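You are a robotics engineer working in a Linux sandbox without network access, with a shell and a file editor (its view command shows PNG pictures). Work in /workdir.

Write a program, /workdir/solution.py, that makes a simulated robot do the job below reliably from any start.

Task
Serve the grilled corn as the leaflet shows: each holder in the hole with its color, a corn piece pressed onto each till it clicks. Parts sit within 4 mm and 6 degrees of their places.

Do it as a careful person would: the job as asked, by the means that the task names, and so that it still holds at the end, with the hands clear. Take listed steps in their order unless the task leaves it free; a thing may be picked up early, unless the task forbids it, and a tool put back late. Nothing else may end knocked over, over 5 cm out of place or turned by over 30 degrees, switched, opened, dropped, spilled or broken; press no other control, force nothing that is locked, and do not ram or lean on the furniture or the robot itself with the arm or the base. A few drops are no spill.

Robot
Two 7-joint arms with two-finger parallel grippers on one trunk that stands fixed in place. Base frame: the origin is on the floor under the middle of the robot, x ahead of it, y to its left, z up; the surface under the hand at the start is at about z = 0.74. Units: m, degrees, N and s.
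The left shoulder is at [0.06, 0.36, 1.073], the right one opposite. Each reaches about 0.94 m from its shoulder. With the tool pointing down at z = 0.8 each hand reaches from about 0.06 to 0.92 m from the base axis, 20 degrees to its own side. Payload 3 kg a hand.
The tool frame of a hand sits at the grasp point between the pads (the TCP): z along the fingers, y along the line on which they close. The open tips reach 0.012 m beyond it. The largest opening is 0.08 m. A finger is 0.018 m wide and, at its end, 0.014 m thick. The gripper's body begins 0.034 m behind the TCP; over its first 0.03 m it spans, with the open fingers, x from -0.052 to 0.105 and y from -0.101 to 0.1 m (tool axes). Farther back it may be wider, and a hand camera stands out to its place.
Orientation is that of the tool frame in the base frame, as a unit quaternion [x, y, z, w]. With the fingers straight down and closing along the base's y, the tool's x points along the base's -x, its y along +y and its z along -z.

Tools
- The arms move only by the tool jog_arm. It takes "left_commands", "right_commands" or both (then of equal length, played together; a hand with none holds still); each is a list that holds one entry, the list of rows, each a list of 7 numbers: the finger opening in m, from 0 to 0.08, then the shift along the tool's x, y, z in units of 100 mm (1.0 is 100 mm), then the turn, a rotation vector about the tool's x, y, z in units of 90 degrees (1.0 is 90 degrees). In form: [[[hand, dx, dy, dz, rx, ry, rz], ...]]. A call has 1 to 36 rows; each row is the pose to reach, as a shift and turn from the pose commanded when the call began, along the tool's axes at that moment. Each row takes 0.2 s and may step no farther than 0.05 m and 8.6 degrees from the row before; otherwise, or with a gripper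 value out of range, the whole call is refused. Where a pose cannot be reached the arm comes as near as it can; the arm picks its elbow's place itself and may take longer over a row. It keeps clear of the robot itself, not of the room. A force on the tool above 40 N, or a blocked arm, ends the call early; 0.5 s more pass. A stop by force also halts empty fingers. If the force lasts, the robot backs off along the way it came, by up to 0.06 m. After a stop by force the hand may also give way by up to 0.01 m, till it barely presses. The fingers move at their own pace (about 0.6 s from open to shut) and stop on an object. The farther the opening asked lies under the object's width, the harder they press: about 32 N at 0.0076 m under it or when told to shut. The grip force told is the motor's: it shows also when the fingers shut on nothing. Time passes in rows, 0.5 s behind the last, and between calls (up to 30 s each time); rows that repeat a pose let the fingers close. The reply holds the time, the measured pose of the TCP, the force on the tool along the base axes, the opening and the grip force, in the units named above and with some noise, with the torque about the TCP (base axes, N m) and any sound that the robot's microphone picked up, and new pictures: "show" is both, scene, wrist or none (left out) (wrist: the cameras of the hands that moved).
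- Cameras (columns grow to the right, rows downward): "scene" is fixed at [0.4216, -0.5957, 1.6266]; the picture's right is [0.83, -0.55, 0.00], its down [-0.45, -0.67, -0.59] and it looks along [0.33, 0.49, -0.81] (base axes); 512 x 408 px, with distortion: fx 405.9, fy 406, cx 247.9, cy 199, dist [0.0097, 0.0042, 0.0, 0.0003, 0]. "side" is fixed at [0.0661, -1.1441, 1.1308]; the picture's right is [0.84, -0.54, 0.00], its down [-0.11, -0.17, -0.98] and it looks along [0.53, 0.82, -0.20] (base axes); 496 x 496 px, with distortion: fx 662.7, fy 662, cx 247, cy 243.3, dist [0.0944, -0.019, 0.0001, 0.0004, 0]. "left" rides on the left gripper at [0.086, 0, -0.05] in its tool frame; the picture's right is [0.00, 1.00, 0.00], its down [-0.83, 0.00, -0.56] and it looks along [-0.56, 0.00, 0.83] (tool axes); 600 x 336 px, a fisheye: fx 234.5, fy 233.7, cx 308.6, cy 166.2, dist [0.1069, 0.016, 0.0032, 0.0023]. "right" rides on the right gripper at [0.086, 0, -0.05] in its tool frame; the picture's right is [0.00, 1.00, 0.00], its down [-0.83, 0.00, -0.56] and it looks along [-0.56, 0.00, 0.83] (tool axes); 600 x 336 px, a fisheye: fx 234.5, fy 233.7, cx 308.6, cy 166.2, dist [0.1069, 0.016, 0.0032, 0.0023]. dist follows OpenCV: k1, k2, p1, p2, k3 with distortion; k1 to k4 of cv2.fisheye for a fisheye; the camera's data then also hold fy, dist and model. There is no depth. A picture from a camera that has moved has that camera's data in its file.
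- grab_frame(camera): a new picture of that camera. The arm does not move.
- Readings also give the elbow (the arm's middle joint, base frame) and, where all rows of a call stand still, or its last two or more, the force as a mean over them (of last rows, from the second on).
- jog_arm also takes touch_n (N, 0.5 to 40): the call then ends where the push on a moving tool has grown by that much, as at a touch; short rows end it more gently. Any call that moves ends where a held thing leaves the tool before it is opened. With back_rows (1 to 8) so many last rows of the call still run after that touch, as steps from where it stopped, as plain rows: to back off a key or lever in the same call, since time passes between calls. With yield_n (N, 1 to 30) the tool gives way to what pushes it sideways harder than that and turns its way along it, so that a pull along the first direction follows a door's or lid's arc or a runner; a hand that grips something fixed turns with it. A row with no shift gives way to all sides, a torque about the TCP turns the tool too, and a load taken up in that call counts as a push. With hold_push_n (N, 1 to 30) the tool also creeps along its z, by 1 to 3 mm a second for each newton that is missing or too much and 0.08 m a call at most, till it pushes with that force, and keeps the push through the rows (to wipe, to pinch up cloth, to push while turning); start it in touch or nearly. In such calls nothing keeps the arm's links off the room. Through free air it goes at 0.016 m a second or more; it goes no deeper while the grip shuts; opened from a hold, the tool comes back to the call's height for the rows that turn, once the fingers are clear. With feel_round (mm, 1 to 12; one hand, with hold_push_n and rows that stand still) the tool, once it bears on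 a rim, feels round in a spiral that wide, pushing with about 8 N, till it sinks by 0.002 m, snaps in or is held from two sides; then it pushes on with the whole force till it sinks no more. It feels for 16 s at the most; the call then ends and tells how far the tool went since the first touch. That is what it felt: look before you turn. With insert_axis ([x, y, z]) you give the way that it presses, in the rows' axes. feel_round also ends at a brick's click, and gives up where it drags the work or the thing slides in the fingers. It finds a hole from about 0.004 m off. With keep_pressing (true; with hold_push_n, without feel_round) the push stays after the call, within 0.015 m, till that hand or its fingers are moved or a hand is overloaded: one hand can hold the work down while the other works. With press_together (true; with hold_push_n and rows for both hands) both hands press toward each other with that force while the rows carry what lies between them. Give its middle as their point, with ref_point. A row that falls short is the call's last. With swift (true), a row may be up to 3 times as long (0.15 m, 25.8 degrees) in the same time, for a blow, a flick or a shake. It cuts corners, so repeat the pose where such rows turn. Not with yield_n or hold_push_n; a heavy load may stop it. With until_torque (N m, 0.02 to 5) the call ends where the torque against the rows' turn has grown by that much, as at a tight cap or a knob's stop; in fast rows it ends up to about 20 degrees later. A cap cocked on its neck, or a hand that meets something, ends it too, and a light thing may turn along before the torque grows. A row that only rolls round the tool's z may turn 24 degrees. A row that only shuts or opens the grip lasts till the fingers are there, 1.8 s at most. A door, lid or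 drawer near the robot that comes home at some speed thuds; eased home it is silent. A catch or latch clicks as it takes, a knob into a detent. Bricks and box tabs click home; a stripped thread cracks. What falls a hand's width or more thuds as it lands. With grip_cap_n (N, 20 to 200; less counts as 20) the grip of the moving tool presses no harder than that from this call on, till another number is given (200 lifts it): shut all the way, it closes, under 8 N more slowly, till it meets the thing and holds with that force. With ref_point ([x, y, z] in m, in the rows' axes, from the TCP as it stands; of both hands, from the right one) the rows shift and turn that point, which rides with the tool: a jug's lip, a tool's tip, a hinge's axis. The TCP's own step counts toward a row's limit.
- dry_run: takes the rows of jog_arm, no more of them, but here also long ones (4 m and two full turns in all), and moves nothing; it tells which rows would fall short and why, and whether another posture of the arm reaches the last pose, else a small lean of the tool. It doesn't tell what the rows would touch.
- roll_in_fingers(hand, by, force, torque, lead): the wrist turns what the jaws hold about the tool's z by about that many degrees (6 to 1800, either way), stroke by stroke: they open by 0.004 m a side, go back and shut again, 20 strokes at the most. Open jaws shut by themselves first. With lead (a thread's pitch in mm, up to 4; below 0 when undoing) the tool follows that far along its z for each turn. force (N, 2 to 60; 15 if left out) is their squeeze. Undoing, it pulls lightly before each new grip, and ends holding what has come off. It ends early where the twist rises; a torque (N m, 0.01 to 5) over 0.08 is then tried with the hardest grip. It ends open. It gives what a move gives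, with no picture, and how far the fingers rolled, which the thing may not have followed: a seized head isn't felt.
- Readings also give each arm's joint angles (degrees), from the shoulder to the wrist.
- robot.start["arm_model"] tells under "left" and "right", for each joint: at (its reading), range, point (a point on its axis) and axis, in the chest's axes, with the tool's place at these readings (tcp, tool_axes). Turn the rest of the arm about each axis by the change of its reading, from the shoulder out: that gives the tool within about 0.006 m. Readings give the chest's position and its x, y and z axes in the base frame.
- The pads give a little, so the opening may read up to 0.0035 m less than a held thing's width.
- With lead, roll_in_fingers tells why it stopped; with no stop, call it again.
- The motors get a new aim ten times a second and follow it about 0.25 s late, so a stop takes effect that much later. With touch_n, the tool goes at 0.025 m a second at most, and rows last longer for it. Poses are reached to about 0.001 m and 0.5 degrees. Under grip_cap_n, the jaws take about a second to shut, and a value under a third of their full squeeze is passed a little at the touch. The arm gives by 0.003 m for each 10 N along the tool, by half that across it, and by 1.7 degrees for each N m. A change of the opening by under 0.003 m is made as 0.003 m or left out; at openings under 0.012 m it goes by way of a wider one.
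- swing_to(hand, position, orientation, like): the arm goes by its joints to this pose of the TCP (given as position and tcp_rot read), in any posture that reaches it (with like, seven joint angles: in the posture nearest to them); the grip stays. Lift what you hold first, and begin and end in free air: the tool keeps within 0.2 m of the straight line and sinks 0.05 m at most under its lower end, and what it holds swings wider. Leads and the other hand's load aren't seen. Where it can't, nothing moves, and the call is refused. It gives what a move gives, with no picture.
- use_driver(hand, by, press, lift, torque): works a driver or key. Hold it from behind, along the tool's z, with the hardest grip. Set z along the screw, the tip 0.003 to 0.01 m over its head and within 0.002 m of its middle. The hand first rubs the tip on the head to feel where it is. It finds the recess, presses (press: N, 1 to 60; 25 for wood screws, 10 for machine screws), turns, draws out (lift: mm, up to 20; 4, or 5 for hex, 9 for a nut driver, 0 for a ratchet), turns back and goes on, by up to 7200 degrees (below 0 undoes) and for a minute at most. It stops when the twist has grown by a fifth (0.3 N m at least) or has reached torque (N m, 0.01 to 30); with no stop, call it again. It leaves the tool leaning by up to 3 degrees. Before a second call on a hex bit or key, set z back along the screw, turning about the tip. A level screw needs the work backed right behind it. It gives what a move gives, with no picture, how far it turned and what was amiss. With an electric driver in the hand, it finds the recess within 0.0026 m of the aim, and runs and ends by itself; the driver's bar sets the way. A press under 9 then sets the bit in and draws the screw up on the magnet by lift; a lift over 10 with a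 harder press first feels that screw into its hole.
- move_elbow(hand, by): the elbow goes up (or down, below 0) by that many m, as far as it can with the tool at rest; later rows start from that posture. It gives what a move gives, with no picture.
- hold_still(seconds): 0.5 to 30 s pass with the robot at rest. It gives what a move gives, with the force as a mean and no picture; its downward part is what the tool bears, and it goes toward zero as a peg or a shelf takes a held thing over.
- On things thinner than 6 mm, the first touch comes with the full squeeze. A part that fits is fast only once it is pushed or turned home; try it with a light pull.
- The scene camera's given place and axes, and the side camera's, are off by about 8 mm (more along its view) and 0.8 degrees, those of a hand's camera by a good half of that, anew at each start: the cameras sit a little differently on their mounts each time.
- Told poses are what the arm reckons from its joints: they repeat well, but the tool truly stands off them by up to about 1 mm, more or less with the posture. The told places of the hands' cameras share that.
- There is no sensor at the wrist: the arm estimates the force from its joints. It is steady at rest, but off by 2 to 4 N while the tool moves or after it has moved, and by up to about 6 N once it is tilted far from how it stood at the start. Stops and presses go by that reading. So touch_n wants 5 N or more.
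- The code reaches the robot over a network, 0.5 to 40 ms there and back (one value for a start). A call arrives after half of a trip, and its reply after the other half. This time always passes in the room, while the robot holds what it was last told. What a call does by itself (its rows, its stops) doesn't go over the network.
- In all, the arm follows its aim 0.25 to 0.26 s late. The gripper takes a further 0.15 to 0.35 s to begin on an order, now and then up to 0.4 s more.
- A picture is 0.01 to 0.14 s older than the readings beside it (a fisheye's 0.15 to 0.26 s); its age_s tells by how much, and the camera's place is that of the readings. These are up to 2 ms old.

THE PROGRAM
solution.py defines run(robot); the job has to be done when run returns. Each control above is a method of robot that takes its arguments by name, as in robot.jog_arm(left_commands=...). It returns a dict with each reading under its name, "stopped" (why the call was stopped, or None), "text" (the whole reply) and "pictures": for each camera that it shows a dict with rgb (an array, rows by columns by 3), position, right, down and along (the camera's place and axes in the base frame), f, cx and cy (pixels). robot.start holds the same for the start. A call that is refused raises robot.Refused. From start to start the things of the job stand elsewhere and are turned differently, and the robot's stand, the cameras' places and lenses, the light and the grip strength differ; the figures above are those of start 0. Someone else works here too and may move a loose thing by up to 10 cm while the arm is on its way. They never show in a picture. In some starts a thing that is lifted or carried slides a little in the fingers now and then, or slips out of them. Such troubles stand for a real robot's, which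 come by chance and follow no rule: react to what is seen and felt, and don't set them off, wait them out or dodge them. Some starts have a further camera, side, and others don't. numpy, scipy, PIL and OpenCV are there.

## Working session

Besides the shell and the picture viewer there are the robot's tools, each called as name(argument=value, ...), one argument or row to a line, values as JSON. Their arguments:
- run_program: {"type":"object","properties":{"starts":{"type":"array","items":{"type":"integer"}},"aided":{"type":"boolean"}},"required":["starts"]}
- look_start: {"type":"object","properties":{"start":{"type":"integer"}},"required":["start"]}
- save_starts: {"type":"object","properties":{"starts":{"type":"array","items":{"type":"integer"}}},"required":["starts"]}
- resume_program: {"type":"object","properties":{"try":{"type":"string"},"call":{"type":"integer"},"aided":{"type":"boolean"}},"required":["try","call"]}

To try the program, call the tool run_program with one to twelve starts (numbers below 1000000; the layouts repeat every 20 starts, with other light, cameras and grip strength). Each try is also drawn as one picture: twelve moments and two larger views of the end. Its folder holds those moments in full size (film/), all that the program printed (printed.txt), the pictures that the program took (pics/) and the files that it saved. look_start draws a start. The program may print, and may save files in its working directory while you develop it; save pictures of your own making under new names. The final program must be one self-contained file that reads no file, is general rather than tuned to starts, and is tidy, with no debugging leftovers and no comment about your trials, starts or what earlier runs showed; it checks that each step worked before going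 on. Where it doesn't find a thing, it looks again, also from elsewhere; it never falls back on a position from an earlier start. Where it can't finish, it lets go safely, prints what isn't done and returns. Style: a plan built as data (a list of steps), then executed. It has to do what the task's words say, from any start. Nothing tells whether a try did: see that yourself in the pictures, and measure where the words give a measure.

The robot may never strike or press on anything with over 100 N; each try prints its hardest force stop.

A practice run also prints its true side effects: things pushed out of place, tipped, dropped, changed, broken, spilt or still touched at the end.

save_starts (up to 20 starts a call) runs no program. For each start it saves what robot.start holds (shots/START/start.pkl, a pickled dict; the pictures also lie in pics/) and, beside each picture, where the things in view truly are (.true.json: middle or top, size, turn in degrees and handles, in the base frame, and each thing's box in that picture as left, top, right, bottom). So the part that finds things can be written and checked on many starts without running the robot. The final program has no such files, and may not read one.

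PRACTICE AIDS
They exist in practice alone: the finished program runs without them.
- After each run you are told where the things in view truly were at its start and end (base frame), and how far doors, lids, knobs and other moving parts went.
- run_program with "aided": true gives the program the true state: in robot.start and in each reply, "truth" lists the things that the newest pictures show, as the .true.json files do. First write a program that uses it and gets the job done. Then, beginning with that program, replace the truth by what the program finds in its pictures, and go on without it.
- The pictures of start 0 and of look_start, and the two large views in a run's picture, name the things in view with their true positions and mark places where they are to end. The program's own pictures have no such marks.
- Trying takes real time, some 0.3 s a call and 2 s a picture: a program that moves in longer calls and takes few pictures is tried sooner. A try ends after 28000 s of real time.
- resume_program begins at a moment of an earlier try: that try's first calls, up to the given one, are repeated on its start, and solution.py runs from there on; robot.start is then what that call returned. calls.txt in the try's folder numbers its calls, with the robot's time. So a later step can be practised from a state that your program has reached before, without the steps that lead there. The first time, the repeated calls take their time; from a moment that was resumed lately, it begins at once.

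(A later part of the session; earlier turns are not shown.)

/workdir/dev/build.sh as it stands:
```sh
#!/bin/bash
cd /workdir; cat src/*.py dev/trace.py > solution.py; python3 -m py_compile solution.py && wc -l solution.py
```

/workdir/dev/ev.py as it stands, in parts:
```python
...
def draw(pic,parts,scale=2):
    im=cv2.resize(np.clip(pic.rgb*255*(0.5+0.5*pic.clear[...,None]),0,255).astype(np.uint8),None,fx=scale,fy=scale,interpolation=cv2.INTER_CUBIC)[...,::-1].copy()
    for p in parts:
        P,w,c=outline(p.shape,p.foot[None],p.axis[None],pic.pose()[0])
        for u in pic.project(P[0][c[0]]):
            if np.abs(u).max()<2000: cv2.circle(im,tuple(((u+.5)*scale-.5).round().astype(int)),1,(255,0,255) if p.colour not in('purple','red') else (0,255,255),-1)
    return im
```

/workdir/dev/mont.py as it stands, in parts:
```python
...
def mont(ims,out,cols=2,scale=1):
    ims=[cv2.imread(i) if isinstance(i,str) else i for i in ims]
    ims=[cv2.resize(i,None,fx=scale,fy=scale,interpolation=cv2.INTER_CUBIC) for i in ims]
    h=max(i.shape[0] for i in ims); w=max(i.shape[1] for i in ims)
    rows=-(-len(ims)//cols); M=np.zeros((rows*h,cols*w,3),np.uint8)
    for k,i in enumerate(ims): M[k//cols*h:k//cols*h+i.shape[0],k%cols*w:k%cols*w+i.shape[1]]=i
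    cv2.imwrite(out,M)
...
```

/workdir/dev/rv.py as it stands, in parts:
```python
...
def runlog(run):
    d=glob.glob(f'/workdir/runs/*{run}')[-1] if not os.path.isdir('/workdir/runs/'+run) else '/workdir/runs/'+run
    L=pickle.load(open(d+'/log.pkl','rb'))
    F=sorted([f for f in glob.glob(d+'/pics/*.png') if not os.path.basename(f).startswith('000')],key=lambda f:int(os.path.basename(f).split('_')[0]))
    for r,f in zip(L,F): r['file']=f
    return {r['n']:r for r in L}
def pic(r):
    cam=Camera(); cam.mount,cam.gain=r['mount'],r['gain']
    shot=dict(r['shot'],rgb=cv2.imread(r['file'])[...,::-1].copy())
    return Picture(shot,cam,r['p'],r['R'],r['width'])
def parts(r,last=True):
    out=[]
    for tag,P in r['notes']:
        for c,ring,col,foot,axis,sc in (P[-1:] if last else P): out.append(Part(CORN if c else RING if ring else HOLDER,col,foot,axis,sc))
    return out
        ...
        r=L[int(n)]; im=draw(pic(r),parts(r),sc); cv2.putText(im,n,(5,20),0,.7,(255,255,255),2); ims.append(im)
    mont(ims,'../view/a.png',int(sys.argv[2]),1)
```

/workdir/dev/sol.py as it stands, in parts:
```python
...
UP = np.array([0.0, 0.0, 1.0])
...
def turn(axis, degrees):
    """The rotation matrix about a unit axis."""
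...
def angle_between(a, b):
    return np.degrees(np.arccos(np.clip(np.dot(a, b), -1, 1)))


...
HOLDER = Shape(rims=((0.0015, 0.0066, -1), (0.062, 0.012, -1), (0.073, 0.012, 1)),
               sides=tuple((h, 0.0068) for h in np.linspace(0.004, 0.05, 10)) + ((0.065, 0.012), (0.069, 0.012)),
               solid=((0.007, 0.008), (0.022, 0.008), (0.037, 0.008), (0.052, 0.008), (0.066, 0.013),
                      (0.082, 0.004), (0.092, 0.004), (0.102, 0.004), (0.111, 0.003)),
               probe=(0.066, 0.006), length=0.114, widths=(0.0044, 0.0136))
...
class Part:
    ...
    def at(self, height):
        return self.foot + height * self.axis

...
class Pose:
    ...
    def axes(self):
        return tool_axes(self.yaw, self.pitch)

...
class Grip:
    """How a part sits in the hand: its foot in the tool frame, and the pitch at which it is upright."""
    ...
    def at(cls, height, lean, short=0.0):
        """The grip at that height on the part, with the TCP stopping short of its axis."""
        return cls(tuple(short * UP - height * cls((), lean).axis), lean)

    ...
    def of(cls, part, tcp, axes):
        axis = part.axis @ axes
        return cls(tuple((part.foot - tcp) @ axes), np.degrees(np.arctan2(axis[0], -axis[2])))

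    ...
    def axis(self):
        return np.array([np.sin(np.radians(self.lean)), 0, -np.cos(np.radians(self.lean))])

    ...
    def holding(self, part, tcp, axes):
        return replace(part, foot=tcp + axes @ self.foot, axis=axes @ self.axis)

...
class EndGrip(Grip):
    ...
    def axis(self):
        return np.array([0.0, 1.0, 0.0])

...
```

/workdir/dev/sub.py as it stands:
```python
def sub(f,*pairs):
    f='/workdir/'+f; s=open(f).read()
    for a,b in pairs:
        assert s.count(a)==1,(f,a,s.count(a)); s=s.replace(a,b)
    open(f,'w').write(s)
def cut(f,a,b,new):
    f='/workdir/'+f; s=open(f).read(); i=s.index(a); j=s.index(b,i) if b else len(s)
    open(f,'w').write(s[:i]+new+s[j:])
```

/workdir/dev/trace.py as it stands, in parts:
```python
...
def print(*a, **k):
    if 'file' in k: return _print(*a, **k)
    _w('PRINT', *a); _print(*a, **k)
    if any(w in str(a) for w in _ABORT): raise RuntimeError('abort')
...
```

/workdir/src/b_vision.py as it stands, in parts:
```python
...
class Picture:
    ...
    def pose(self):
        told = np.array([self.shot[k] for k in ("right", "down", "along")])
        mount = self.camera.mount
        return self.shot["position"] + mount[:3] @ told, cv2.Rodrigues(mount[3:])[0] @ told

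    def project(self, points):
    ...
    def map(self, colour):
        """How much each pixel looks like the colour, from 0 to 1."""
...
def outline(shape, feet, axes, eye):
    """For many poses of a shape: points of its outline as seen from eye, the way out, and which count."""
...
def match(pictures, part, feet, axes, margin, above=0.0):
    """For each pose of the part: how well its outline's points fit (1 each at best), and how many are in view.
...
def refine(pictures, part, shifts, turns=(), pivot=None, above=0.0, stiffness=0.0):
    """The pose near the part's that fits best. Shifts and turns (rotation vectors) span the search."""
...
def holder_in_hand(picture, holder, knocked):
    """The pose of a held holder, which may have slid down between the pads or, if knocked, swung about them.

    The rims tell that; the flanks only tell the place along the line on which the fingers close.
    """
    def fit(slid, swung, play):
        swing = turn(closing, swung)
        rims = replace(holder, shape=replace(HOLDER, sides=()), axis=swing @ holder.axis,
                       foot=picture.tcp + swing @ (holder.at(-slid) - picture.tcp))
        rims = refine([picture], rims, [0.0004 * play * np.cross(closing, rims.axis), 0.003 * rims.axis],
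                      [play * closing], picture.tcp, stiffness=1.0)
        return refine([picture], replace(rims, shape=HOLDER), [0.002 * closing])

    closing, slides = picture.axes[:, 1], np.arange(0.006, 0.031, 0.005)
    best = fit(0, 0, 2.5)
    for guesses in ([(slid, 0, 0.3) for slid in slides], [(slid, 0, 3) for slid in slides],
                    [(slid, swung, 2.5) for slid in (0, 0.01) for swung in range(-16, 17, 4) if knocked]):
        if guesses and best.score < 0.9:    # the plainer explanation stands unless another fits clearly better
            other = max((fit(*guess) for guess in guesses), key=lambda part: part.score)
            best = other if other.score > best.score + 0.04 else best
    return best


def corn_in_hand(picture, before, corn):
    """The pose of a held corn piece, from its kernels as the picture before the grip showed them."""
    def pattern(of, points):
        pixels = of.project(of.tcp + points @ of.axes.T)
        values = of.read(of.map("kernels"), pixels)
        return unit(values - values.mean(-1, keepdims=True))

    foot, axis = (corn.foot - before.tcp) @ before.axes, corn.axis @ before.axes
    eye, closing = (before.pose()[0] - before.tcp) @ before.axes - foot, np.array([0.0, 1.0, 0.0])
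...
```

```bash
cd /workdir; for s in 104 107; do grep -E "held|OFF|PRINT|feel|insert|!!|TRANS" runs/027_start$s/trace.txt | sed 's/@\[[^]]*\]//; s/NOM.*//' | cut -c1-120 | head -70; done
```

```text
   70 #40 TRANSFER left green lean 0 pick yaw -5 pitch 0 -> red [ 557.8 -209.9  812.5] 
  118 #51   held green sc 0.97 err [-0.6  0.1  0.7] tilt 0/1 dfoot [ 0.8  0.1 -0.8] dlean -0.6 
  127 #56   held green sc 0.97 err [-1.4 -0.3  0.6] tilt 0/0 dfoot [-0.3 -0.7 -0.7] dlean 0.1 
  127 #56    !! OFF [-9.8  0.9  0. ]
  153 #63   feel [ 4.8  4.8 31.6] [-0.8, 1.1, 10.6] ()
  153 #63   insert [ 4.8  4.8 31.6] [-0.8, 1.1, 10.6] ()
  153 #63 PRINT deliver: the holder did not go into the hole
  160 #68   held green sc 0.91 err [37.4 39.7 -0.9] tilt 1/9 dfoot [-12.2  -0.    0.9] dlean 8.1 
  174 #70   held green sc 0.92 err [ 2.2 -2.2 -2.7] tilt 9/0 dfoot [0.1 0.7 0.5] dlean 0.0 
  174 #70 PRINT deliver: the place for the part is not where it was
  182 #75   held green sc 0.92 err [36.8 41.4 -1.5] tilt 1/9 dfoot [-1.4 -0.7  0. ] dlean 0.9 
  191 #77   held green sc 0.92 err [ 1.7 -3.3 -3.4] tilt 10/1 dfoot [0.8 0.5 0.5] dlean -0.5 
  191 #77 PRINT deliver: the place for the part is not where it was
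  198 #82   held green sc 0.96 err [ 0.1  0.7 -0.1] tilt 1/2 dfoot [10.6  0.3 -1.7] dlean -7.1 
  212 #86   held green sc 0.97 err [-0.8  0.6  1.3] tilt 3/3 dfoot [ 4.2  0.1 -1.1] dlean -2.8 
  221 #93   insert [ 0.1 -0.1  0.9] [0.4, 0.0, 2.3] ()
  224 #95 TRANSFER left green lean 0 pick yaw -5 pitch 0 -> red [ 557.2 -209.6  812.5] 
  236 #104   held green sc 0.97 err [-0.9  0.1  0.6] tilt 0/1 dfoot [ 0.6  0.1 -0.9] dlean -0.5 
  245 #109   held green sc 0.96 err [-1.1  0.1  0.8] tilt 0/0 dfoot [-0.3 -0.7 -0.6] dlean 0.1 
  245 #109    !! OFF [-2.3  9.3  0. ]
  271 #116   feel [-4.4  1.9 31.7] [1.2, -1.7, 10.4] ()
  271 #116   insert [-4.4  1.9 31.7] [1.2, -1.7, 10.4] ()
  271 #116 PRINT deliver: the holder did not go into the hole
  279 #121   held green sc 0.95 err [0.4 0.7 1.1] tilt 1/1 dfoot [-1.4  1.  -0.6] dlean 0.9 
  288 #123   held green sc 0.96 err [ 0.3 -0.6  0.5] tilt 2/0 dfoot [-0.7 -0.9 -0.3] dlean 0.4 
  314 #130   feel [-2.5  4.8 31.9] [0.0, -2.5, 7.8] ()
  314 #130   insert [-2.5  4.8 31.9] [0.0, -2.5, 7.8] ()
  314 #130 PRINT deliver: the holder did not go into the hole
  322 #135   held green sc 0.94 err [0.8 0.3 0.1] tilt 4/2 dfoot [4.6 1.  0.3] dlean -3.1 
  336 #137   held green sc 0.97 err [-0.1 -1.   1.2] tilt 2/0 dfoot [ 0.3 -1.1 -0.6] dlean -0.3 
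  352 #144   feel [ 1.9 -0.2  0.1] [0.6, -0.1, 1.9] ()
  352 #144   insert [ 1.9 -0.2  0.1] [0.6, -0.1, 1.9] ()
  355 #146 TRANSFER right green lean 0 pick yaw 17 pitch 0 -> green [ 744.3 -210.8  812.5] 
  376 #157   held green sc 0.35 err [ 1.4 -0.  -2. ] tilt 0/2 dfoot [-4.  -0.3  2.1] dlean 2.0 
  382 #162   held green sc 0.96 err [-0.3 -0.7  1.1] tilt 0/0 dfoot [-0.1  0.1 -0.4] dlean 0.1 
  382 #162    !! OFF [2.6 9.1 0. ]
  408 #169   feel [-4.4  2.7 32. ] [0.6, -4.4, 6.4] ()
  408 #169   insert [-4.4  2.7 32. ] [0.6, -4.4, 6.4] ()
  408 #169 PRINT deliver: the holder did not go into the hole
  416 #174   held green sc 0.92 err [-0.4 -0.2  1.1] tilt 0/0 dfoot [-0.3 -0.1 -0.1] dlean 0.1 
  427 #177   held green sc 0.96 err [-0.4 -0.2  0.5] tilt 0/0 dfoot [ 0.3 -0.3 -0.1] dlean -0.1 
  436 #182   insert [ 0.5 -0.2  0.4] [1.5, -2.2, -0.1] ()
  440 #185 TRANSFER left purple lean 0 pick yaw 3 pitch 0 -> red [ 557.8 -209.6  812.5] 
  463 #199   held purple sc 0.96 err [-1.8  0.1  1.4] tilt 0/0 dfoot [ 0.2  0.3 -1.5] dlean -0.2 
  472 #204   held purple sc 0.97 err [-1.3  0.9  1.2] tilt 0/1 dfoot [ 0.2 -0.4 -1.2] dlean -0.2 
  472 #204    !! OFF [ 5.  -3.7  0. ]
  495 #211   feel [-4.1  3.5  0.5] [0.9, 0.2, 1.7] ()
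  495 #211   insert [-4.1  3.5  0.5] [0.9, 0.2, 1.7] ()
  497 #213 TRANSFER right purple lean 0 pick yaw 17 pitch 0 -> purple [ 789.6 -147.4  812.5] 
  519 #225   held purple sc 0.95 err [-0.5  0.  -0.3] tilt 0/1 dfoot [-1.3  0.   0.3] dlean 0.9 
  524 #229   held purple sc 0.97 err [-0.7 -1.   0.4] tilt 1/0 dfoot [-0.1 -0.2  0.1] dlean 0.1 
  524 #229    !! OFF [-7.7 -6.7  0. ]
  550 #236   feel [ 2.8  5.5 31.8] [0.3, -3.3, 6.4] ()
  550 #236   insert [ 2.8  5.5 31.8] [0.3, -3.3, 6.4] ()
  550 #236 PRINT deliver: the holder did not go into the hole
  560 #242   held purple sc 0.93 err [-0.5 -0.8  1.4] tilt 4/4 dfoot [ 6.3  0.2 -1.2] dlean -4.2 
  571 #245   held purple sc 0.97 err [-0.8 -0.7  0.8] tilt 0/0 dfoot [ 0.2 -0.1  0.2] dlean -0.1 
  582 #252   insert [-0.2 -0.2  0.2] [0.5, -2.4, 0.8] ()
  585 #255 TRANSFER left white lean -14 pick yaw -14 pitch -14 -> white [ 628.8 -242.6  812.5] 
  605 #267   held white sc 0.88 err [-0.4  0.2  0.4] tilt 0/0 dfoot [ 0.3  0.  -0.6] dlean -0.3 
  616 #272   held white sc 0.86 err [-0.6  0.2  0.3] tilt 0/0 dfoot [ 0.2 -0.3 -0.6] dlean -0.3 
  616 #272    !! OFF [ 5.7 -6.2  0. ]
  644 #279   feel [-4.4  1.7 31.5] [0.5, -2.0, 9.8] ()
  644 #279   insert [-4.4  1.7 31.5] [0.5, -2.0, 9.8] ()
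  644 #279 PRINT deliver: the holder did not go into the hole
  652 #285   held white sc 0.86 err [38.9 54.9 -0.1] tilt 14/14 dfoot [-0.2 -0.2  0.1] dlean 0.2 
  666 #288   held white sc 0.86 err [-1.1  0.7  1.2] tilt 0/0 dfoot [-0.   0.  -0.5] dlean -0.1 
  677 #293   insert [ 0.  -0.   0.1] [1.3, 0.3, 2.2] ()
  680 #296 TRANSFER right blue lean -8 pick yaw 40 pitch -8 -> blue [ 673.1 -178.   812.5] 
  705 #309   held blue sc 0.96 err [-0.4 -0.2  0.4] tilt 0/0 dfoot [ 0.3 -0.2 -0.7] dlean -0.3 
   68 #39 TRANSFER left red lean -8 pick yaw -6 pitch -8 -> red [728.5 -99.2 812.3] 
  118 #51   held red sc 0.96 err [ 0.8  0.2 -0.2] tilt 0/0 dfoot [ 0.  -0.3  0.1] dlean 0.0 
  127 #56   held red sc 0.94 err [ 1.3 -0.2  0.9] tilt 0/0 dfoot [-0.1 -0.6 -0.4] dlean -0.0 
  127 #56    !! OFF [1.5 7.7 0. ]
  153 #63   feel [-4.8  2.8 32.1] [-3.1, -0.4, 7.8] ()
  153 #63   insert [-4.8  2.8 32.1] [-3.1, -0.4, 7.8] ()
  153 #63 PRINT deliver: the holder did not go into the hole
  161 #68   held red sc 0.93 err [ 1.5 -0.2  0.5] tilt 6/7 dfoot [-2.7  0.2 -0.1] dlean 1.6 
  170 #70   held red sc 0.92 err [ 0.9 -1.1  0.4] tilt 1/1 dfoot [-1.3 -0.2  0.4] dlean 0.9 
  182 #77   insert [ 0.1 -0.2 -0.1] [-1.4, 1.3, 0.9] ()
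  184 #80 TRANSFER left white lean 0 pick yaw -15 pitch 0 -> white [660.9 -62.4 812.3] 
  197 #89   held white sc 0.68 err [ 0.3 -0.2  0.9] tilt 1/0 dfoot [ 0.  -0.2 -1. ] dlean -0.1 
  204 #93   held white sc 0.91 err [ 0.  -0.1  1.3] tilt 0/0 dfoot [ 0.  -0.3 -1.1] dlean -0.1 
  204 #93    !! OFF [5.4 4.7 0. ]
  230 #100   feel [-4.5  3.4 32.4] [-2.8, -1.3, 7.6] ()
  230 #100   insert [-4.5  3.4 32.4] [-2.8, -1.3, 7.6] ()
  230 #100 PRINT deliver: the holder did not go into the hole
  239 #107   held white sc 0.85 err [21.3 59.3  0.2] tilt 1/1 dfoot [-1.8 -0.  -0.6] dlean 1.1 
  253 #110   held white sc 0.89 err [-0.2  0.8  1.7] tilt 0/0 dfoot [ 0.6 -0.2 -0.4] dlean -0.3 
  266 #117   insert [ 0.2 -0.2  1.4] [-1.7, 0.8, 0.1] ()
  269 #120 TRANSFER right blue lean 0 pick yaw 45 pitch 0 -> blue [ 611.6 -122.7  812.3] 
  292 #133   held blue sc 0.96 err [ 0.7 -1.   0.8] tilt 0/1 dfoot [ 0.6  0.  -0.7] dlean -0.4 
  298 #137   held blue sc 0.97 err [ 0.8 -1.   0.3] tilt 0/2 dfoot [-2.1  0.  -0.2] dlean 1.4 
  298 #137    !! OFF [0.9 9.3 0. ]
  324 #144   feel [ 4.7  5.2 31.7] [-1.6, 1.4, 7.6] ()
  324 #144   insert [ 4.7  5.2 31.7] [-1.6, 1.4, 7.6] ()
  324 #144 PRINT deliver: the holder did not go into the hole
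  333 #150   held blue sc 0.97 err [ 0.9 -0.2  0.1] tilt 0/1 dfoot [ 1.  -0.   0.1] dlean -0.6 
  340 #153   held blue sc 0.96 err [ 0.9 -0.4  0.7] tilt 1/0 dfoot [ 0.1 -0.1 -0.5] dlean -0.1 
  351 #160   insert [ 0.4  0.2 -0. ] [-0.6, 0.3, 1.1] ()
  354 #163 TRANSFER left purple lean 0 pick yaw -11 pitch 0 -> purple [ 493.4 -147.6  812.3] 
  374 #176   held purple sc 0.95 err [ 0.4 -0.6  0.5] tilt 0/0 dfoot [ 0.5 -0.5 -0.8] dlean -0.4 
  383 #181   held purple sc 0.97 err [ 0.5 -0.8  0.1] tilt 0/1 dfoot [-0.8 -0.6 -0.3] dlean 0.4 
  383 #181    !! OFF [2.7 7.  0. ]
  407 #186   feel [ 3.5  3.9 31.7] [-3.9, 3.4, 7.7] ()
  407 #186   insert [ 3.5  3.9 31.7] [-3.9, 3.4, 7.7] ()
  407 #186 PRINT deliver: the holder did not go into the hole
  415 #192   held purple sc 0.96 err [22.4 60.3  0.4] tilt 0/0 dfoot [ 0.8  0.2 -0.6] dlean -0.5 
  423 #195   held purple sc 0.95 err [ 0.3 -0.4  0.4] tilt 0/0 dfoot [-0.1  0.1 -0.2] dlean 0.0 
  434 #202   insert [-0.1  0.4  0.5] [-2.0, 1.1, 0.2] ()
  437 #205 TRANSFER left green lean 0 pick yaw -4 pitch 0 -> green [543.  -85.  812.3] 
  452 #214   held green sc 0.97 err [0.1 0.2 0.9] tilt 0/0 dfoot [ 0.2 -0.3 -1.2] dlean -0.3 
  461 #220   held green sc 0.97 err [-0.2  0.3  1.8] tilt 0/1 dfoot [-1.3 -0.3 -1.7] dlean 0.7 
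  461 #220    !! OFF [ 0.6 -8.5  0. ]
  487 #227   feel [-5.2  1.6 33. ] [-0.7, -2.1, 7.0] ()
  487 #227   insert [-5.2  1.6 33. ] [-0.7, -2.1, 7.0] ()
  487 #227 PRINT deliver: the holder did not go into the hole
  495 #233   held green sc 0.95 err [ 2.6  0.8 -1.5] tilt 0/2 dfoot [-4.  -0.1  2.2] dlean 2.0 
  509 #236   held green sc 0.93 err [ 0.3 -1.8 -0.2] tilt 3/0 dfoot [-0.7 -0.3 -0.6] dlean 0.4 
  525 #243   feel [ 1.2 -2.7 -0.9] [-1.6, 1.6, 0.4] ()
  525 #243   insert [ 1.2 -2.7 -0.9] [-1.6, 1.6, 0.4] ()
  534 #248 PRINT 5 holders in
```

```bash
cd /workdir/dev; python3 - <<'E'
from rv import *
L=runlog('027_start104'); ks=sorted(L); ims=[]
sel=[k for k in ks if 64<k<=68]+[k for k in ks if 71<k<=75]+[k for k in ks if 78<k<=82]
print(sel)
for n in sel:
    r=L[n]; P=pic(r); ps=[p for p in parts(r)]; s=3; half=70
    im=draw(P,ps,s); u=P.project(P.tcp+P.axes@[0,0,0.06])
    im=cv2.getRectSubPix(im,(int(2*half*s),int(2*half*s)),(float(u[0]*s),float(u[1]*s)))
    m=cv2.resize((P.map('green')*255).astype(np.uint8),None,fx=s,fy=s); m=cv2.getRectSubPix(m,(210,int(2*half*s)),(float(u[0]*s),float(u[1]*s)))
    im=np.hstack([im,np.dstack([m]*3)]); cv2.putText(im,str(n),(5,20),0,.7,(255,255,255),2); ims.append(im)
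mont(ims,'../view/a.png',2,1)
E
```

```text
[66, 68, 73, 75, 80, 82]
```

View /workdir/view/a.png

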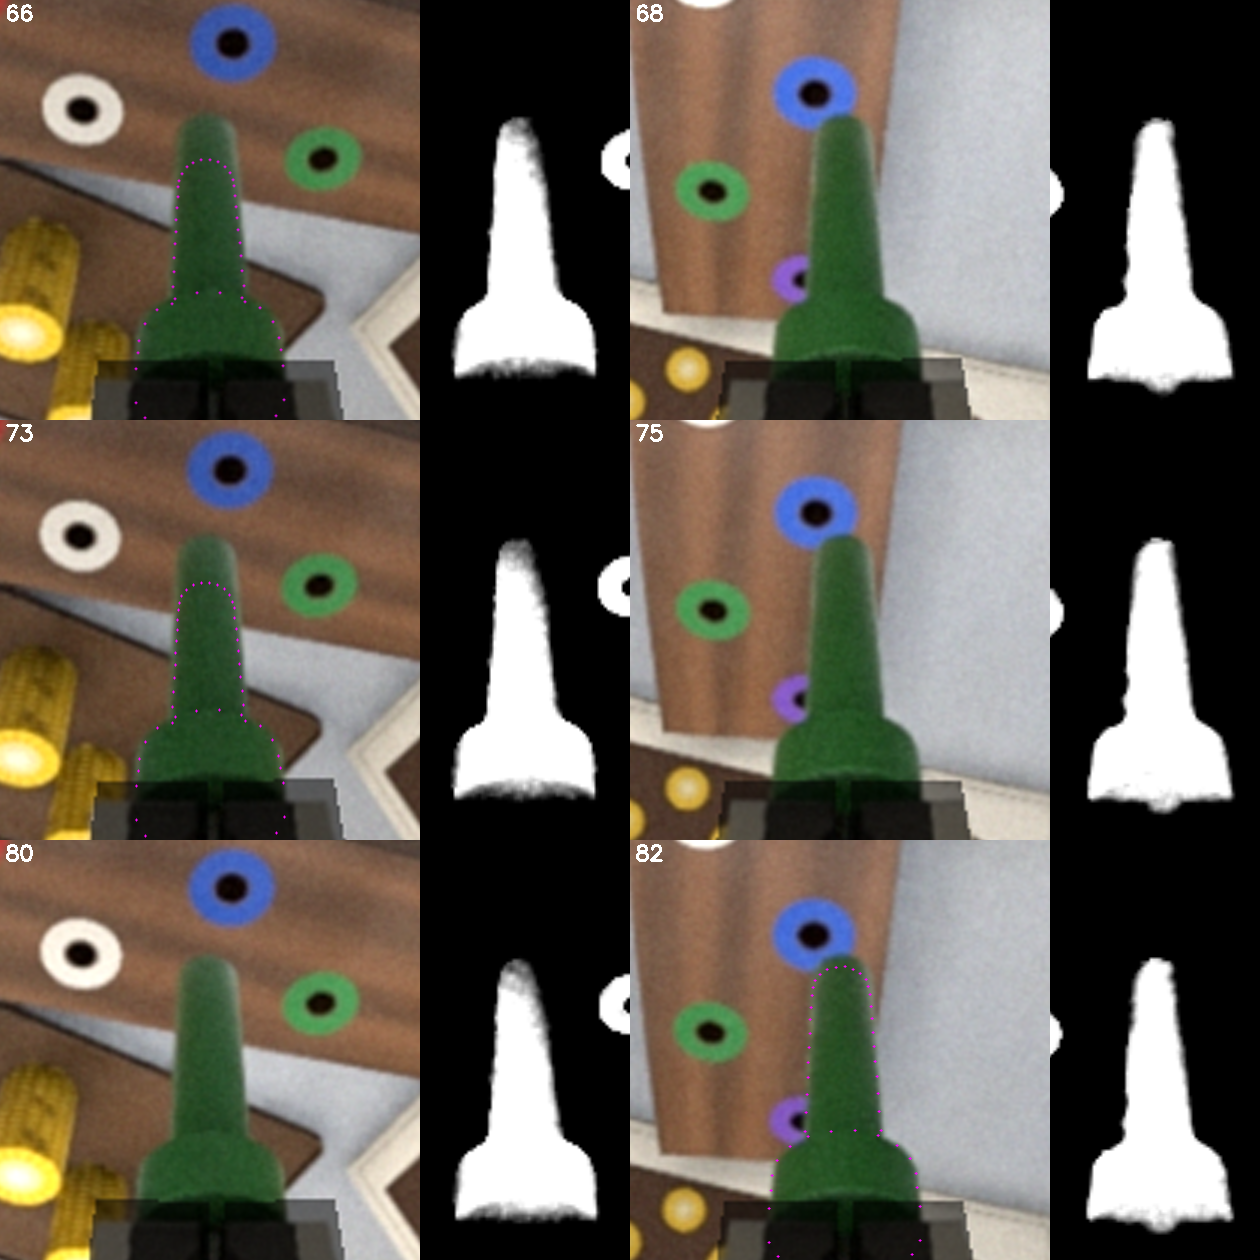

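```bash
cd /workdir; sed -n '/^def outline/,/^def pixel_size/p' src/b_vision.py; cd dev; python3 - <<'E'
from rv import *
L=runlog('027_start104')
r=L[56]; c,ring,col,foot,axis,sc=dict(r['notes'])['held'][-1]; g=Grip.of(Part(HOLDER,col,foot,axis,sc),r['p'],r['R'])
for n in (56,66,68):
    r=L[n]; P=pic(r); h=g.holding(Part(HOLDER,'green',foot,axis),P.tcp,P.axes); closing=P.axes[:,1]
    for swung in (-4,0,4,8):
        swing=turn(closing,swung); play=2.5
        rims=replace(h,shape=replace(HOLDER,sides=()),axis=swing@h.axis,foot=P.tcp+swing@(h.foot-P.tcp))
        rims=refine([P],rims,[0.0004*play*np.cross(closing,rims.axis),0.003*rims.axis],[play*closing],P.tcp,stiffness=1.0)
        f=refine([P],replace(rims,shape=HOLDER),[0.002*closing]); G=Grip.of(f,P.tcp,P.axes)
        pts,w,cn=outline(HOLDER,f.foot[None],f.axis[None],P.pose()[0])
        print(n,swung,'rims %.2f all %.2f'%(rims.score,f.score),np.array(G.foot)*1e3,'%.1f'%G.lean,match([P],rims,rims.foot[None],rims.axis[None],3.0,0))
E
```

```text
def outline(shape, feet, axes, eye):
    """For many poses of a shape: points of its outline as seen from eye, the way out, and which count."""
    feet, axes = feet[:, None], axes[:, None]
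    towards = eye - feet
    front = towards - dot(towards, axes) * axes
    reach = np.linalg.norm(front, axis=-1, keepdims=True) + 1e-9
    front = front / reach
    side = np.cross(axes, front)
    around = (np.arange(20)[:, None] + 0.5) * np.pi / 10
    radial = np.cos(around) * front + np.sin(around) * side
    points, ways, counts = [], [], []
    for height, radius, face in shape.rims:
        points.append(feet + height * axes + radius * radial)
        across, along = dot(eye - points[-1], radial), dot(eye - points[-1], axes)
        ways.append(np.sign(along) * unit(along * radial - across * axes))
        counts.append(across * along * face <= 0)
    if shape.sides:
        height, radius = np.array(shape.sides).T[..., None]
        sine = np.minimum(radius / reach, 1)
        for sign in (-1, 1):
            ways.append(sine * front + sign * np.sqrt(1 - sine ** 2) * side)
            points.append(feet + height * axes + radius * ways[-1])
            counts.append(sine < 1)
    return np.concatenate(points, 1), np.concatenate(ways, 1), np.concatenate(counts, 1)[..., 0]


def match(pictures, part, feet, axes, margin, above=0.0):
    """For each pose of the part: how well its outline's points fit (1 each at best), and how many are in view.

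    A margin of some pixels compares the colours inside and outside the outline; margin 0 rates
    the contrast right on it. What lies under the height `above` is hidden.
    """
    total, weight = 0.0, 0.0
    for picture in pictures:
        eye = picture.pose()[0]
        points, ways, counts = outline(part.shape, feet, axes, eye)
        pixels = picture.project(points)
        normals = unit(picture.project(points + 0.0005 * ways) - pixels)
        counts = counts * (points[..., 2] > above) * picture.shows(points, pixels)
        colour, offsets = picture.map(part.colour), max(margin, 1.0) * normals
        inside = picture.read(colour, pixels - max(margin, 2.0) * normals)
        contrast = np.linalg.norm(picture.read(picture.rgb, pixels + offsets) - picture.read(picture.rgb, pixels - offsets), axis=-1)
        if margin:
            same = ramp(contrast, 0.3, 0.08) if part.colour == "white" else picture.read(colour, pixels + offsets)
            fit = inside * (2 - 0.7 * same) - 1
        else:
            fit = (0.2 + 0.8 * inside) * np.tanh(2.5 * contrast)
        total, weight = total + (fit * counts).sum(1), weight + counts.sum(1)
    return total, weight


def rating(pictures, part, feet, axes, margin, above=0.0):
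    """The mean fit of the outline; poses that are hardly in view rate low."""
    total, weight = match(pictures, part, feet, axes, margin, above)
    return total / np.maximum(weight, 22)


def pixel_size(pictures, point):
56 -4 rims 0.84 all 0.96 [-4.87 -0.48 87.77] 3.4 (array([16.42], dtype=float32), array([20.], dtype=float32))
56 0 rims 0.85 all 0.97 [-0.05 -0.65 86.88] 0.3 (array([16.47], dtype=float32), array([20.], dtype=float32))
56 4 rims 0.85 all 0.97 [ 2.42 -0.7  85.63] -1.7 (array([8.77], dtype=float32), array([20.], dtype=float32))
56 8 rims -0.06 all 0.30 [ 9.93 -1.44 84.89] -6.6 (array([-3.25], dtype=float32), array([20.], dtype=float32))
66 -4 rims 0.73 all 0.88 [-7.78 -0.9  87.3 ] 5.3 (array([12.62], dtype=float32), array([20.], dtype=float32))
66 0 rims 0.63 all 0.79 [-1.63 -0.87 86.8 ] 1.3 (array([9.87], dtype=float32), array([20.], dtype=float32))
66 4 rims 0.33 all 0.54 [ 2.56 -0.37 86.08] -1.6 (array([5.92], dtype=float32), array([20.], dtype=float32))
66 8 rims -0.06 all 0.19 [11.49 -0.5  84.5 ] -7.7 (array([-2.12], dtype=float32), array([20.], dtype=float32))
68 -4 rims 0.74 all 0.89 [-6.62  0.58 86.47] 4.5 (array([11.73], dtype=float32), array([20.], dtype=float32))
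68 0 rims 0.75 all 0.82 [-0.18  0.58 87.69] 0.4 (array([3.11], dtype=float32), array([20.], dtype=float32))
68 4 rims 0.70 all 0.83 [ 1.73  0.47 86.64] -1.1 (array([4.09], dtype=float32), array([20.], dtype=float32))
68 8 rims -0.10 all -0.11 [11.33  1.58 85.01] -7.5 (array([-7.81], dtype=float32), array([20.], dtype=float32))
```

```bash
cd /workdir/dev; cat > t37.py <<'E'
from rv import *
def fits(P,h):
    closing=P.axes[:,1]; out=[]
    for slid,swung in [(0,0)]+[(s,w) for s in (0,) for w in range(-16,17,4) if w]:
        swing=turn(closing,swung); play=2.5
        rims=replace(h,shape=replace(HOLDER,sides=()),axis=swing@h.axis,foot=P.tcp+swing@(h.at(-slid)-P.tcp))
        rims=refine([P],rims,[0.0004*play*np.cross(closing,rims.axis),0.003*rims.axis],[play*closing],P.tcp,stiffness=1.0)
        f=refine([P],replace(rims,shape=HOLDER),[0.002*closing])
        end=replace(f,shape=replace(HOLDER,sides=(),rims=HOLDER.rims[:1]))
        t,w=match([P],end,f.foot[None],f.axis[None],4.0)
        out.append((f,float(t[0]/max(w[0],1))))
    return out
for run in sys.argv[1:]:
    L=runlog(run); prev=None; ks=sorted(L)
    for k in ks:
        r=L[k]; tags=dict(r['notes'])
        if 'there' in tags or 'seated' in tags: prev=None
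        if r['p'][2]>1.01 and prev is not None and r['width']<0.02:
            g,col=prev; t=[t for t in r['truth'] if col+' corn' in t['name']]
            if t:
                P=pic(r); F=fits(P,g.holding(Part(HOLDER,col,UP,UP),P.tcp,P.axes))
                a=max(F,key=lambda f:f[0].score); b=max(F,key=lambda f:f[0].score+0.3*f[1])
                print(run[-7:],k,col,'true',t[0]['tilt'],*['| %.1f s%.2f e%.2f'%(angle_between(f.axis,UP),f.score,e) for f,e in (F[0],a,b)])
        elif 'held' in tags and prev is None:
            c,ring,col,foot,axis,sc=tags['held'][-1]
            if not c and sc>0.8: prev=(Grip.of(Part(HOLDER,col,foot,axis,sc),r['p'],r['R']),col)
E
python3 t37.py 027_start104 027_start107 026_start104 023_start12 023_start15 2>&1 | head -90
```

```text
tart104 66 green true 1 | 0.7 s0.76 e0.27 | 7.6 s0.88 e0.66 | 7.6 s0.88 e0.66
tart104 68 green true 1 | 0.2 s0.85 e0.63 | 3.8 s0.91 e0.78 | 3.8 s0.91 e0.78
tart104 73 green true 1 | 0.4 s0.62 e-0.12 | 4.3 s0.88 e0.64 | 10.5 s0.87 e0.75
tart104 75 green true 1 | 0.4 s0.88 e0.69 | 3.7 s0.91 e0.80 | 3.7 s0.91 e0.80
tart104 80 green true 1 | 0.7 s0.64 e-0.05 | 7.6 s0.90 e0.69 | 7.6 s0.90 e0.69
tart104 82 green true 1 | 0.3 s0.91 e0.67 | 3.9 s0.93 e0.82 | 3.9 s0.93 e0.82
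tart104 119 green true 1 | 0.6 s0.75 e0.29 | 8.0 s0.90 e0.67 | 8.0 s0.90 e0.67
tart104 121 green true 1 | 0.5 s0.93 e0.70 | 3.8 s0.93 e0.80 | 3.8 s0.93 e0.80
tart104 133 green true 4 | 0.7 s0.89 e0.63 | 3.9 s0.92 e0.76 | 6.0 s0.91 e0.78
tart104 135 green true 4 | 0.3 s0.91 e0.83 | 0.3 s0.91 e0.83 | 0.3 s0.91 e0.83
tart104 172 green true 0 | 0.2 s0.62 e0.18 | 10.6 s0.87 e0.61 | 10.6 s0.87 e0.61
tart104 174 green true 0 | 0.1 s0.92 e0.72 | 4.0 s0.93 e0.79 | 4.0 s0.93 e0.79
tart104 240 purple true 4 | 0.7 s0.88 e0.74 | 4.8 s0.97 e0.96 | 4.8 s0.97 e0.96
tart104 242 purple true 4 | 1.1 s0.85 e0.71 | 4.8 s0.93 e0.96 | 4.0 s0.93 e0.97
tart104 283 white true 14 | 13.8 s0.87 e0.98 | 13.6 s0.87 e0.98 | 13.8 s0.87 e0.98
tart104 285 white true 14 | 14.2 s0.78 e0.76 | 13.7 s0.79 e0.76 | 13.7 s0.79 e0.76
tart104 324 blue true 8 | 7.5 s0.97 e0.95 | 7.5 s0.97 e0.95 | 7.5 s0.97 e0.95
tart104 326 blue true 8 | 7.9 s0.91 e0.81 | 8.7 s0.91 e0.82 | 8.7 s0.91 e0.82
tart104 368 red true 2 | 1.6 s0.81 e0.41 | 6.0 s0.91 e0.73 | 3.2 s0.90 e0.77
tart104 370 red true 2 | 2.0 s0.96 e0.94 | 2.0 s0.96 e0.94 | 2.0 s0.96 e0.94
tart107 66 red true 6 | 5.7 s0.90 e0.63 | 0.3 s0.92 e0.77 | 0.3 s0.92 e0.77
tart107 68 red true 6 | 6.6 s0.94 e0.97 | 6.6 s0.94 e0.97 | 5.7 s0.93 e0.99
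tart107 104 white true 1 | 1.0 s0.85 e0.92 | 0.1 s0.85 e0.94 | 0.1 s0.85 e0.94
tart107 107 white true 1 | 0.8 s0.80 e0.79 | 0.8 s0.80 e0.79 | 0.8 s0.80 e0.79
tart107 148 blue true 0 | 0.7 s0.91 e0.62 | 5.0 s0.93 e0.78 | 5.0 s0.93 e0.78
tart107 150 blue true 0 | 1.2 s0.97 e0.93 | 1.2 s0.97 e0.93 | 1.2 s0.97 e0.93
tart107 190 purple true 0 | 0.1 s0.96 e0.96 | 0.1 s0.96 e0.96 | 0.1 s0.96 e0.96
tart107 192 purple true 0 | 0.2 s0.93 e0.84 | 3.3 s0.94 e0.82 | 3.3 s0.94 e0.82
tart107 231 green true 0 | 1.4 s0.65 e0.17 | 7.4 s0.88 e0.65 | 11.9 s0.86 e0.74
tart107 233 green true 0 | 0.3 s0.88 e0.81 | 3.6 s0.93 e0.79 | 3.6 s0.93 e0.79
tart104 82 green true 0 | 8.4 s0.85 e0.56 | 11.2 s0.87 e0.68 | 11.2 s0.87 e0.68
tart104 84 green true 0 | 7.9 s0.92 e0.76 | 0.8 s0.92 e0.77 | 5.5 s0.92 e0.79
tart104 98 green true 9 | 7.1 s0.81 e0.52 | 0.7 s0.83 e0.70 | 0.7 s0.83 e0.70
tart104 100 green true 8 | 7.4 s0.86 e0.62 | 8.0 s0.97 e1.00 | 8.0 s0.97 e1.00
start12 125 red true 12 | 9.0 s0.94 e0.79 | 11.9 s0.97 e0.94 | 11.9 s0.97 e0.94
start12 127 red true 12 | 12.2 s0.93 e0.93 | 11.6 s0.94 e0.96 | 11.6 s0.94 e0.96
start12 200 red true 15 | 9.4 s0.86 e0.71 | 15.0 s0.94 e0.95 | 15.0 s0.94 e0.95
start12 203 red true 15 | 9.0 s0.90 e0.71 | 15.3 s0.97 e0.96 | 14.9 s0.97 e0.98
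start12 274 red true 17 | 8.6 s0.86 e0.68 | 17.3 s0.95 e1.00 | 17.3 s0.95 e1.00
start12 277 red true 18 | 9.7 s0.89 e0.69 | 17.5 s0.96 e0.99 | 17.5 s0.96 e0.99
start12 414 red true 22 | 8.1 s0.85 e0.60 | 19.5 s0.94 e1.00 | 19.5 s0.94 e1.00
start12 417 red true 22 | 8.8 s0.89 e0.64 | 20.5 s0.97 e1.00 | 20.5 s0.97 e1.00
start12 488 red true 23 | 7.9 s0.84 e0.60 | 20.5 s0.94 e1.00 | 20.5 s0.94 e1.00
start12 490 red true 23 | 8.4 s0.86 e0.62 | 20.8 s0.94 e1.00 | 20.8 s0.94 e1.00
start12 656 white true 12 | 4.3 s0.73 e0.48 | 12.2 s0.77 e0.86 | 12.2 s0.77 e0.86
start12 659 white true 12 | 4.2 s0.75 e0.48 | 12.5 s0.81 e0.89 | 12.5 s0.81 e0.89
start12 841 green true 10 | 1.6 s0.86 e0.75 | 6.5 s0.87 e0.82 | 6.5 s0.87 e0.82
start12 843 green true 9 | 1.8 s0.87 e0.80 | 4.1 s0.87 e0.78 | 1.8 s0.87 e0.80
start15 211 purple true 10 | 2.4 s0.84 e0.68 | 9.4 s0.89 e0.95 | 9.4 s0.89 e0.95
start15 214 purple true 10 | 2.7 s0.85 e0.70 | 6.9 s0.89 e0.91 | 6.9 s0.89 e0.91
start15 473 blue true 13 | 3.3 s0.82 e0.62 | 8.0 s0.83 e0.70 | 8.0 s0.83 e0.70
start15 475 blue true 13 | 3.7 s0.79 e0.59 | 11.6 s0.81 e0.75 | 11.6 s0.81 e0.75
```

```bash
cd /workdir; cat > /tmp/e4.py <<'E'
import sys; sys.path.insert(0,'/workdir/dev')
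from sub import *
cut('src/b_vision.py','    closing, slides = picture.axes[:, 1]','def corn_in_hand','''    def end_fits(part):
        end = replace(part, shape=replace(HOLDER, rims=HOLDER.rims[:1], sides=()))
        total, weight = match([picture], end, part.foot[None], part.axis[None], 4.0)
        return total[0] > 0.85 * weight[0]

    closing = picture.axes[:, 1]
    best = fit(0, 0, 2.5)
    if knocked and not end_fits(best):
        swings = (fit(0, swung, 2.5) for swung in range(-20, 21, 4))
        return max(filter(end_fits, swings), key=lambda part: part.score, default=best)
    for play in (0.3, 3):
        if best.score < 0.9:    # the plainer explanation stands unless another fits clearly better
            other = max((fit(slid, 0, play) for slid in np.arange(0.006, 0.031, 0.005)), key=lambda part: part.score)
            best = other if other.score > best.score + 0.04 else best
    return best


''')
E
python3 /tmp/e4.py; dev/build.sh
```

```text
1655 solution.py
```

run_program(
  starts=[107,111,103,104],
  aided=true,
)

```text
start 107: the program ran to its end; ended at 640 s after 362 calls; force stops 0; side effects: none; picture: runs/028_start107/film.png
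truly, at the start (base frame, m): corn stand middle [0.606, -0.098, 0.763], turned -168.0 degrees; red corn holder middle [0.598, 0.306, 0.801], turned -88.0 degrees; white corn holder middle [0.722, 0.19, 0.801], turned -88.0 degrees; blue corn holder middle [0.602, 0.186, 0.801], turned -88.0 degrees; green corn holder middle [0.718, 0.31, 0.801], turned -88.0 degrees; purple corn holder middle [0.66, 0.248, 0.801], turned -88.0 degrees; grilled corn piece middle [0.737, -0.291, 0.78], turned 87.0 degrees; grilled corn piece middle [0.731, -0.423, 0.78], turned 87.0 degrees; grilled corn piece middle [0.669, -0.354, 0.78], turned 87.0 degrees; grilled corn piece middle [0.606, -0.285, 0.78], turned 87.0 degrees; grilled corn piece middle [0.575, -0.396, 0.768], turned 72.0 degrees; brown prep tray middle [0.669, -0.354, 0.745], turned -93.0 degrees; black prep tray middle [0.66, 0.248, 0.752], turned -88.0 degrees
truly, at the end (base frame, m): corn stand middle [0.606, -0.098, 0.763], turned -168.0 degrees; red corn holder middle [0.728, -0.098, 0.812], turned -117.0 degrees; white corn holder middle [0.659, -0.061, 0.812], turned -109.0 degrees; blue corn holder middle [0.611, -0.122, 0.812], turned -109.0 degrees; green corn holder middle [0.542, -0.086, 0.812], turned -156.0 degrees; purple corn holder middle [0.494, -0.147, 0.812], turned -127.0 degrees; grilled corn piece middle [0.728, -0.098, 0.865], turned 102.0 degrees; grilled corn piece middle [0.542, -0.086, 0.865], turned 107.0 degrees; grilled corn piece middle [0.611, -0.122, 0.865], turned 109.0 degrees; grilled corn piece middle [0.659, -0.061, 0.865], turned 91.0 degrees; grilled corn piece middle [0.494, -0.147, 0.865], turned -83.0 degrees; napkin middle [0.626, -0.684, 0.757], its own corners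 [[0.604, -0.685, 0.74], [0.559, -0.757, 0.741], [0.653, -0.686, 0.741], [0.661, -0.56, 0.743]], 23% lying open
fetch: the fingers closed to 0.0218 m on the blue part
The corn is served.

start 111: the program ran to its end; ended at 599 s after 348 calls; force stops 0; side effects: none; picture: runs/028_start111/film.png
truly, at the start (base frame, m): corn stand middle [0.65, -0.009, 0.763], turned 16.0 degrees; red corn holder middle [0.646, 0.337, 0.801], turned -93.0 degrees; white corn holder middle [0.76, 0.212, 0.801], turned -93.0 degrees; blue corn holder middle [0.64, 0.217, 0.801], turned -93.0 degrees; green corn holder middle [0.765, 0.332, 0.801], turned -93.0 degrees; purple corn holder middle [0.703, 0.274, 0.801], turned -93.0 degrees; grilled corn piece middle [0.793, -0.274, 0.78], turned 88.0 degrees; grilled corn piece middle [0.79, -0.405, 0.78], turned 88.0 degrees; grilled corn piece middle [0.725, -0.338, 0.78], turned 88.0 degrees; grilled corn piece middle [0.661, -0.27, 0.78], turned 88.0 degrees; grilled corn piece middle [0.489, -0.387, 0.764], turned 95.0 degrees; brown prep tray middle [0.725, -0.338, 0.745], turned -92.0 degrees; black prep tray middle [0.703, 0.274, 0.752], turned -93.0 degrees
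truly, at the end (base frame, m): corn stand middle [0.65, -0.009, 0.763], turned 16.0 degrees; red corn holder middle [0.528, -0.018, 0.812], turned -129.0 degrees; white corn holder middle [0.6, -0.05, 0.812], turned -88.0 degrees; blue corn holder middle [0.643, 0.016, 0.812], turned -109.0 degrees; green corn holder middle [0.715, -0.016, 0.812], turned -91.0 degrees; purple corn holder middle [0.758, 0.049, 0.812], turned -109.0 degrees; grilled corn piece middle [0.758, 0.049, 0.865], turned 98.0 degrees; grilled corn piece middle [0.6, -0.05, 0.865], turned 122.0 degrees; grilled corn piece middle [0.643, 0.016, 0.865], turned 105.0 degrees; grilled corn piece middle [0.715, -0.016, 0.865], turned 103.0 degrees; grilled corn piece middle [0.528, -0.019, 0.865], turned -144.0 degrees; napkin middle [0.676, -0.634, 0.757], its own corners [[0.654, -0.635, 0.74], [0.609, -0.707, 0.741], [0.703, -0.636, 0.741], [0.711, -0.51, 0.743]], 23% lying open
fetch: the part slipped out of the fingers
The corn is served.

start 103: the program ran to its end; ended at 539 s after 320 calls; force stops 0; side effects: none; picture: runs/028_start103/film.png
truly, at the start (base frame, m): corn stand middle [0.623, 0.031, 0.763], turned 77.0 degrees; red corn holder middle [0.569, 0.4, 0.801], turned -76.0 degrees; white corn holder middle [0.714, 0.313, 0.801], turned -76.0 degrees; blue corn holder middle [0.598, 0.284, 0.801], turned -76.0 degrees; green corn holder middle [0.685, 0.43, 0.801], turned -76.0 degrees; purple corn holder middle [0.641, 0.357, 0.801], turned -76.0 degrees; grilled corn piece middle [0.745, -0.23, 0.78], turned 88.0 degrees; grilled corn piece middle [0.741, -0.362, 0.78], turned 88.0 degrees; grilled corn piece middle [0.677, -0.294, 0.78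], turned 88.0 degrees; grilled corn piece middle [0.613, -0.225, 0.78], turned 88.0 degrees; grilled corn piece middle [0.459, -0.244, 0.764], turned 163.0 degrees; brown prep tray middle [0.677, -0.294, 0.745], turned -92.0 degrees; black prep tray middle [0.641, 0.357, 0.752], turned -76.0 degrees; napkin middle [0.626, -0.584, 0.757], its own corners [[0.604, -0.585, 0.74], [0.559, -0.657, 0.741], [0.653, -0.586, 0.741], [0.661, -0.46, 0.743]], 23% lying open
truly, at the end (base frame, m): corn stand middle [0.623, 0.031, 0.763], turned 77.0 degrees; red corn holder middle [0.573, -0.08, 0.812], turned -107.0 degrees; white corn holder middle [0.635, -0.032, 0.812], turned -106.0 degrees; blue corn holder middle [0.599, 0.037, 0.812], turned -84.0 degrees; green corn holder middle [0.661, 0.084, 0.812], turned -107.0 degrees; purple corn holder middle [0.625, 0.154, 0.812], turned -96.0 degrees; grilled corn piece middle [0.661, 0.084, 0.865], turned 143.0 degrees; grilled corn piece middle [0.635, -0.032, 0.865], turned 163.0 degrees; grilled corn piece middle [0.599, 0.037, 0.865], turned 118.0 degrees; grilled corn piece middle [0.625, 0.154, 0.865], turned 131.0 degrees; grilled corn piece middle [0.573, -0.08, 0.865], turned -149.0 degrees; napkin middle [0.626, -0.584, 0.757], its own corners [[0.604, -0.585, 0.74], [0.559, -0.657, 0.741], [0.653, -0.586, 0.741], [0.661, -0.46, 0.743]], 23% lying open; black prep tray middle [0.641, 0.357, 0.752], turned -76.0 degrees
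The corn is served.

start 104: the program ran to its end; ended at 744 s after 414 calls; force stops 0; side effects: none; picture: runs/028_start104/film.png
truly, at the start (base frame, m): corn stand middle [0.681, -0.203, 0.763], turned 15.0 degrees; red corn holder middle [0.643, 0.272, 0.801], turned -79.0 degrees; white corn holder middle [0.784, 0.177, 0.801], turned -79.0 degrees; blue corn holder middle [0.666, 0.154, 0.801], turned -79.0 degrees; green corn holder middle [0.761, 0.295, 0.801], turned -79.0 degrees; purple corn holder middle [0.713, 0.225, 0.801], turned -79.0 degrees; grilled corn piece middle [0.784, -0.374, 0.78], turned 90.0 degrees; grilled corn piece middle [0.784, -0.506, 0.78], turned 90.0 degrees; grilled corn piece middle [0.718, -0.44, 0.78], turned 90.0 degrees; grilled corn piece middle [0.652, -0.374, 0.78], turned 90.0 degrees; grilled corn piece middle [0.522, -0.505, 0.764], turned 55.0 degrees; black prep tray middle [0.713, 0.225, 0.752], turned -79.0 degrees; brown prep tray middle [0.718, -0.44, 0.745], turned -90.0 degrees; corn leaflet middle [0.964, -0.131, 0.873], turned -90.0 degrees
truly, at the end (base frame, m): corn stand middle [0.681, -0.203, 0.763], turned 15.0 degrees; red corn holder middle [0.558, -0.21, 0.812], turned -119.0 degrees; white corn holder middle [0.629, -0.243, 0.812], turned -112.0 degrees; blue corn holder middle [0.675, -0.179, 0.812], turned -102.0 degrees; green corn holder middle [0.745, -0.211, 0.812], turned -128.0 degrees; purple corn holder middle [0.79, -0.147, 0.812], turned -132.0 degrees; grilled corn piece middle [0.79, -0.147, 0.865], turned 107.0 degrees; grilled corn piece middle [0.629, -0.243, 0.865], turned 114.0 degrees; grilled corn piece middle [0.675, -0.179,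 0.865], turned 113.0 degrees; grilled corn piece middle [0.745, -0.211, 0.865], turned 104.0 degrees; grilled corn piece middle [0.559, -0.21, 0.865], turned -86.0 degrees
fetch: the corn part is no longer where it was
The corn is served.
```

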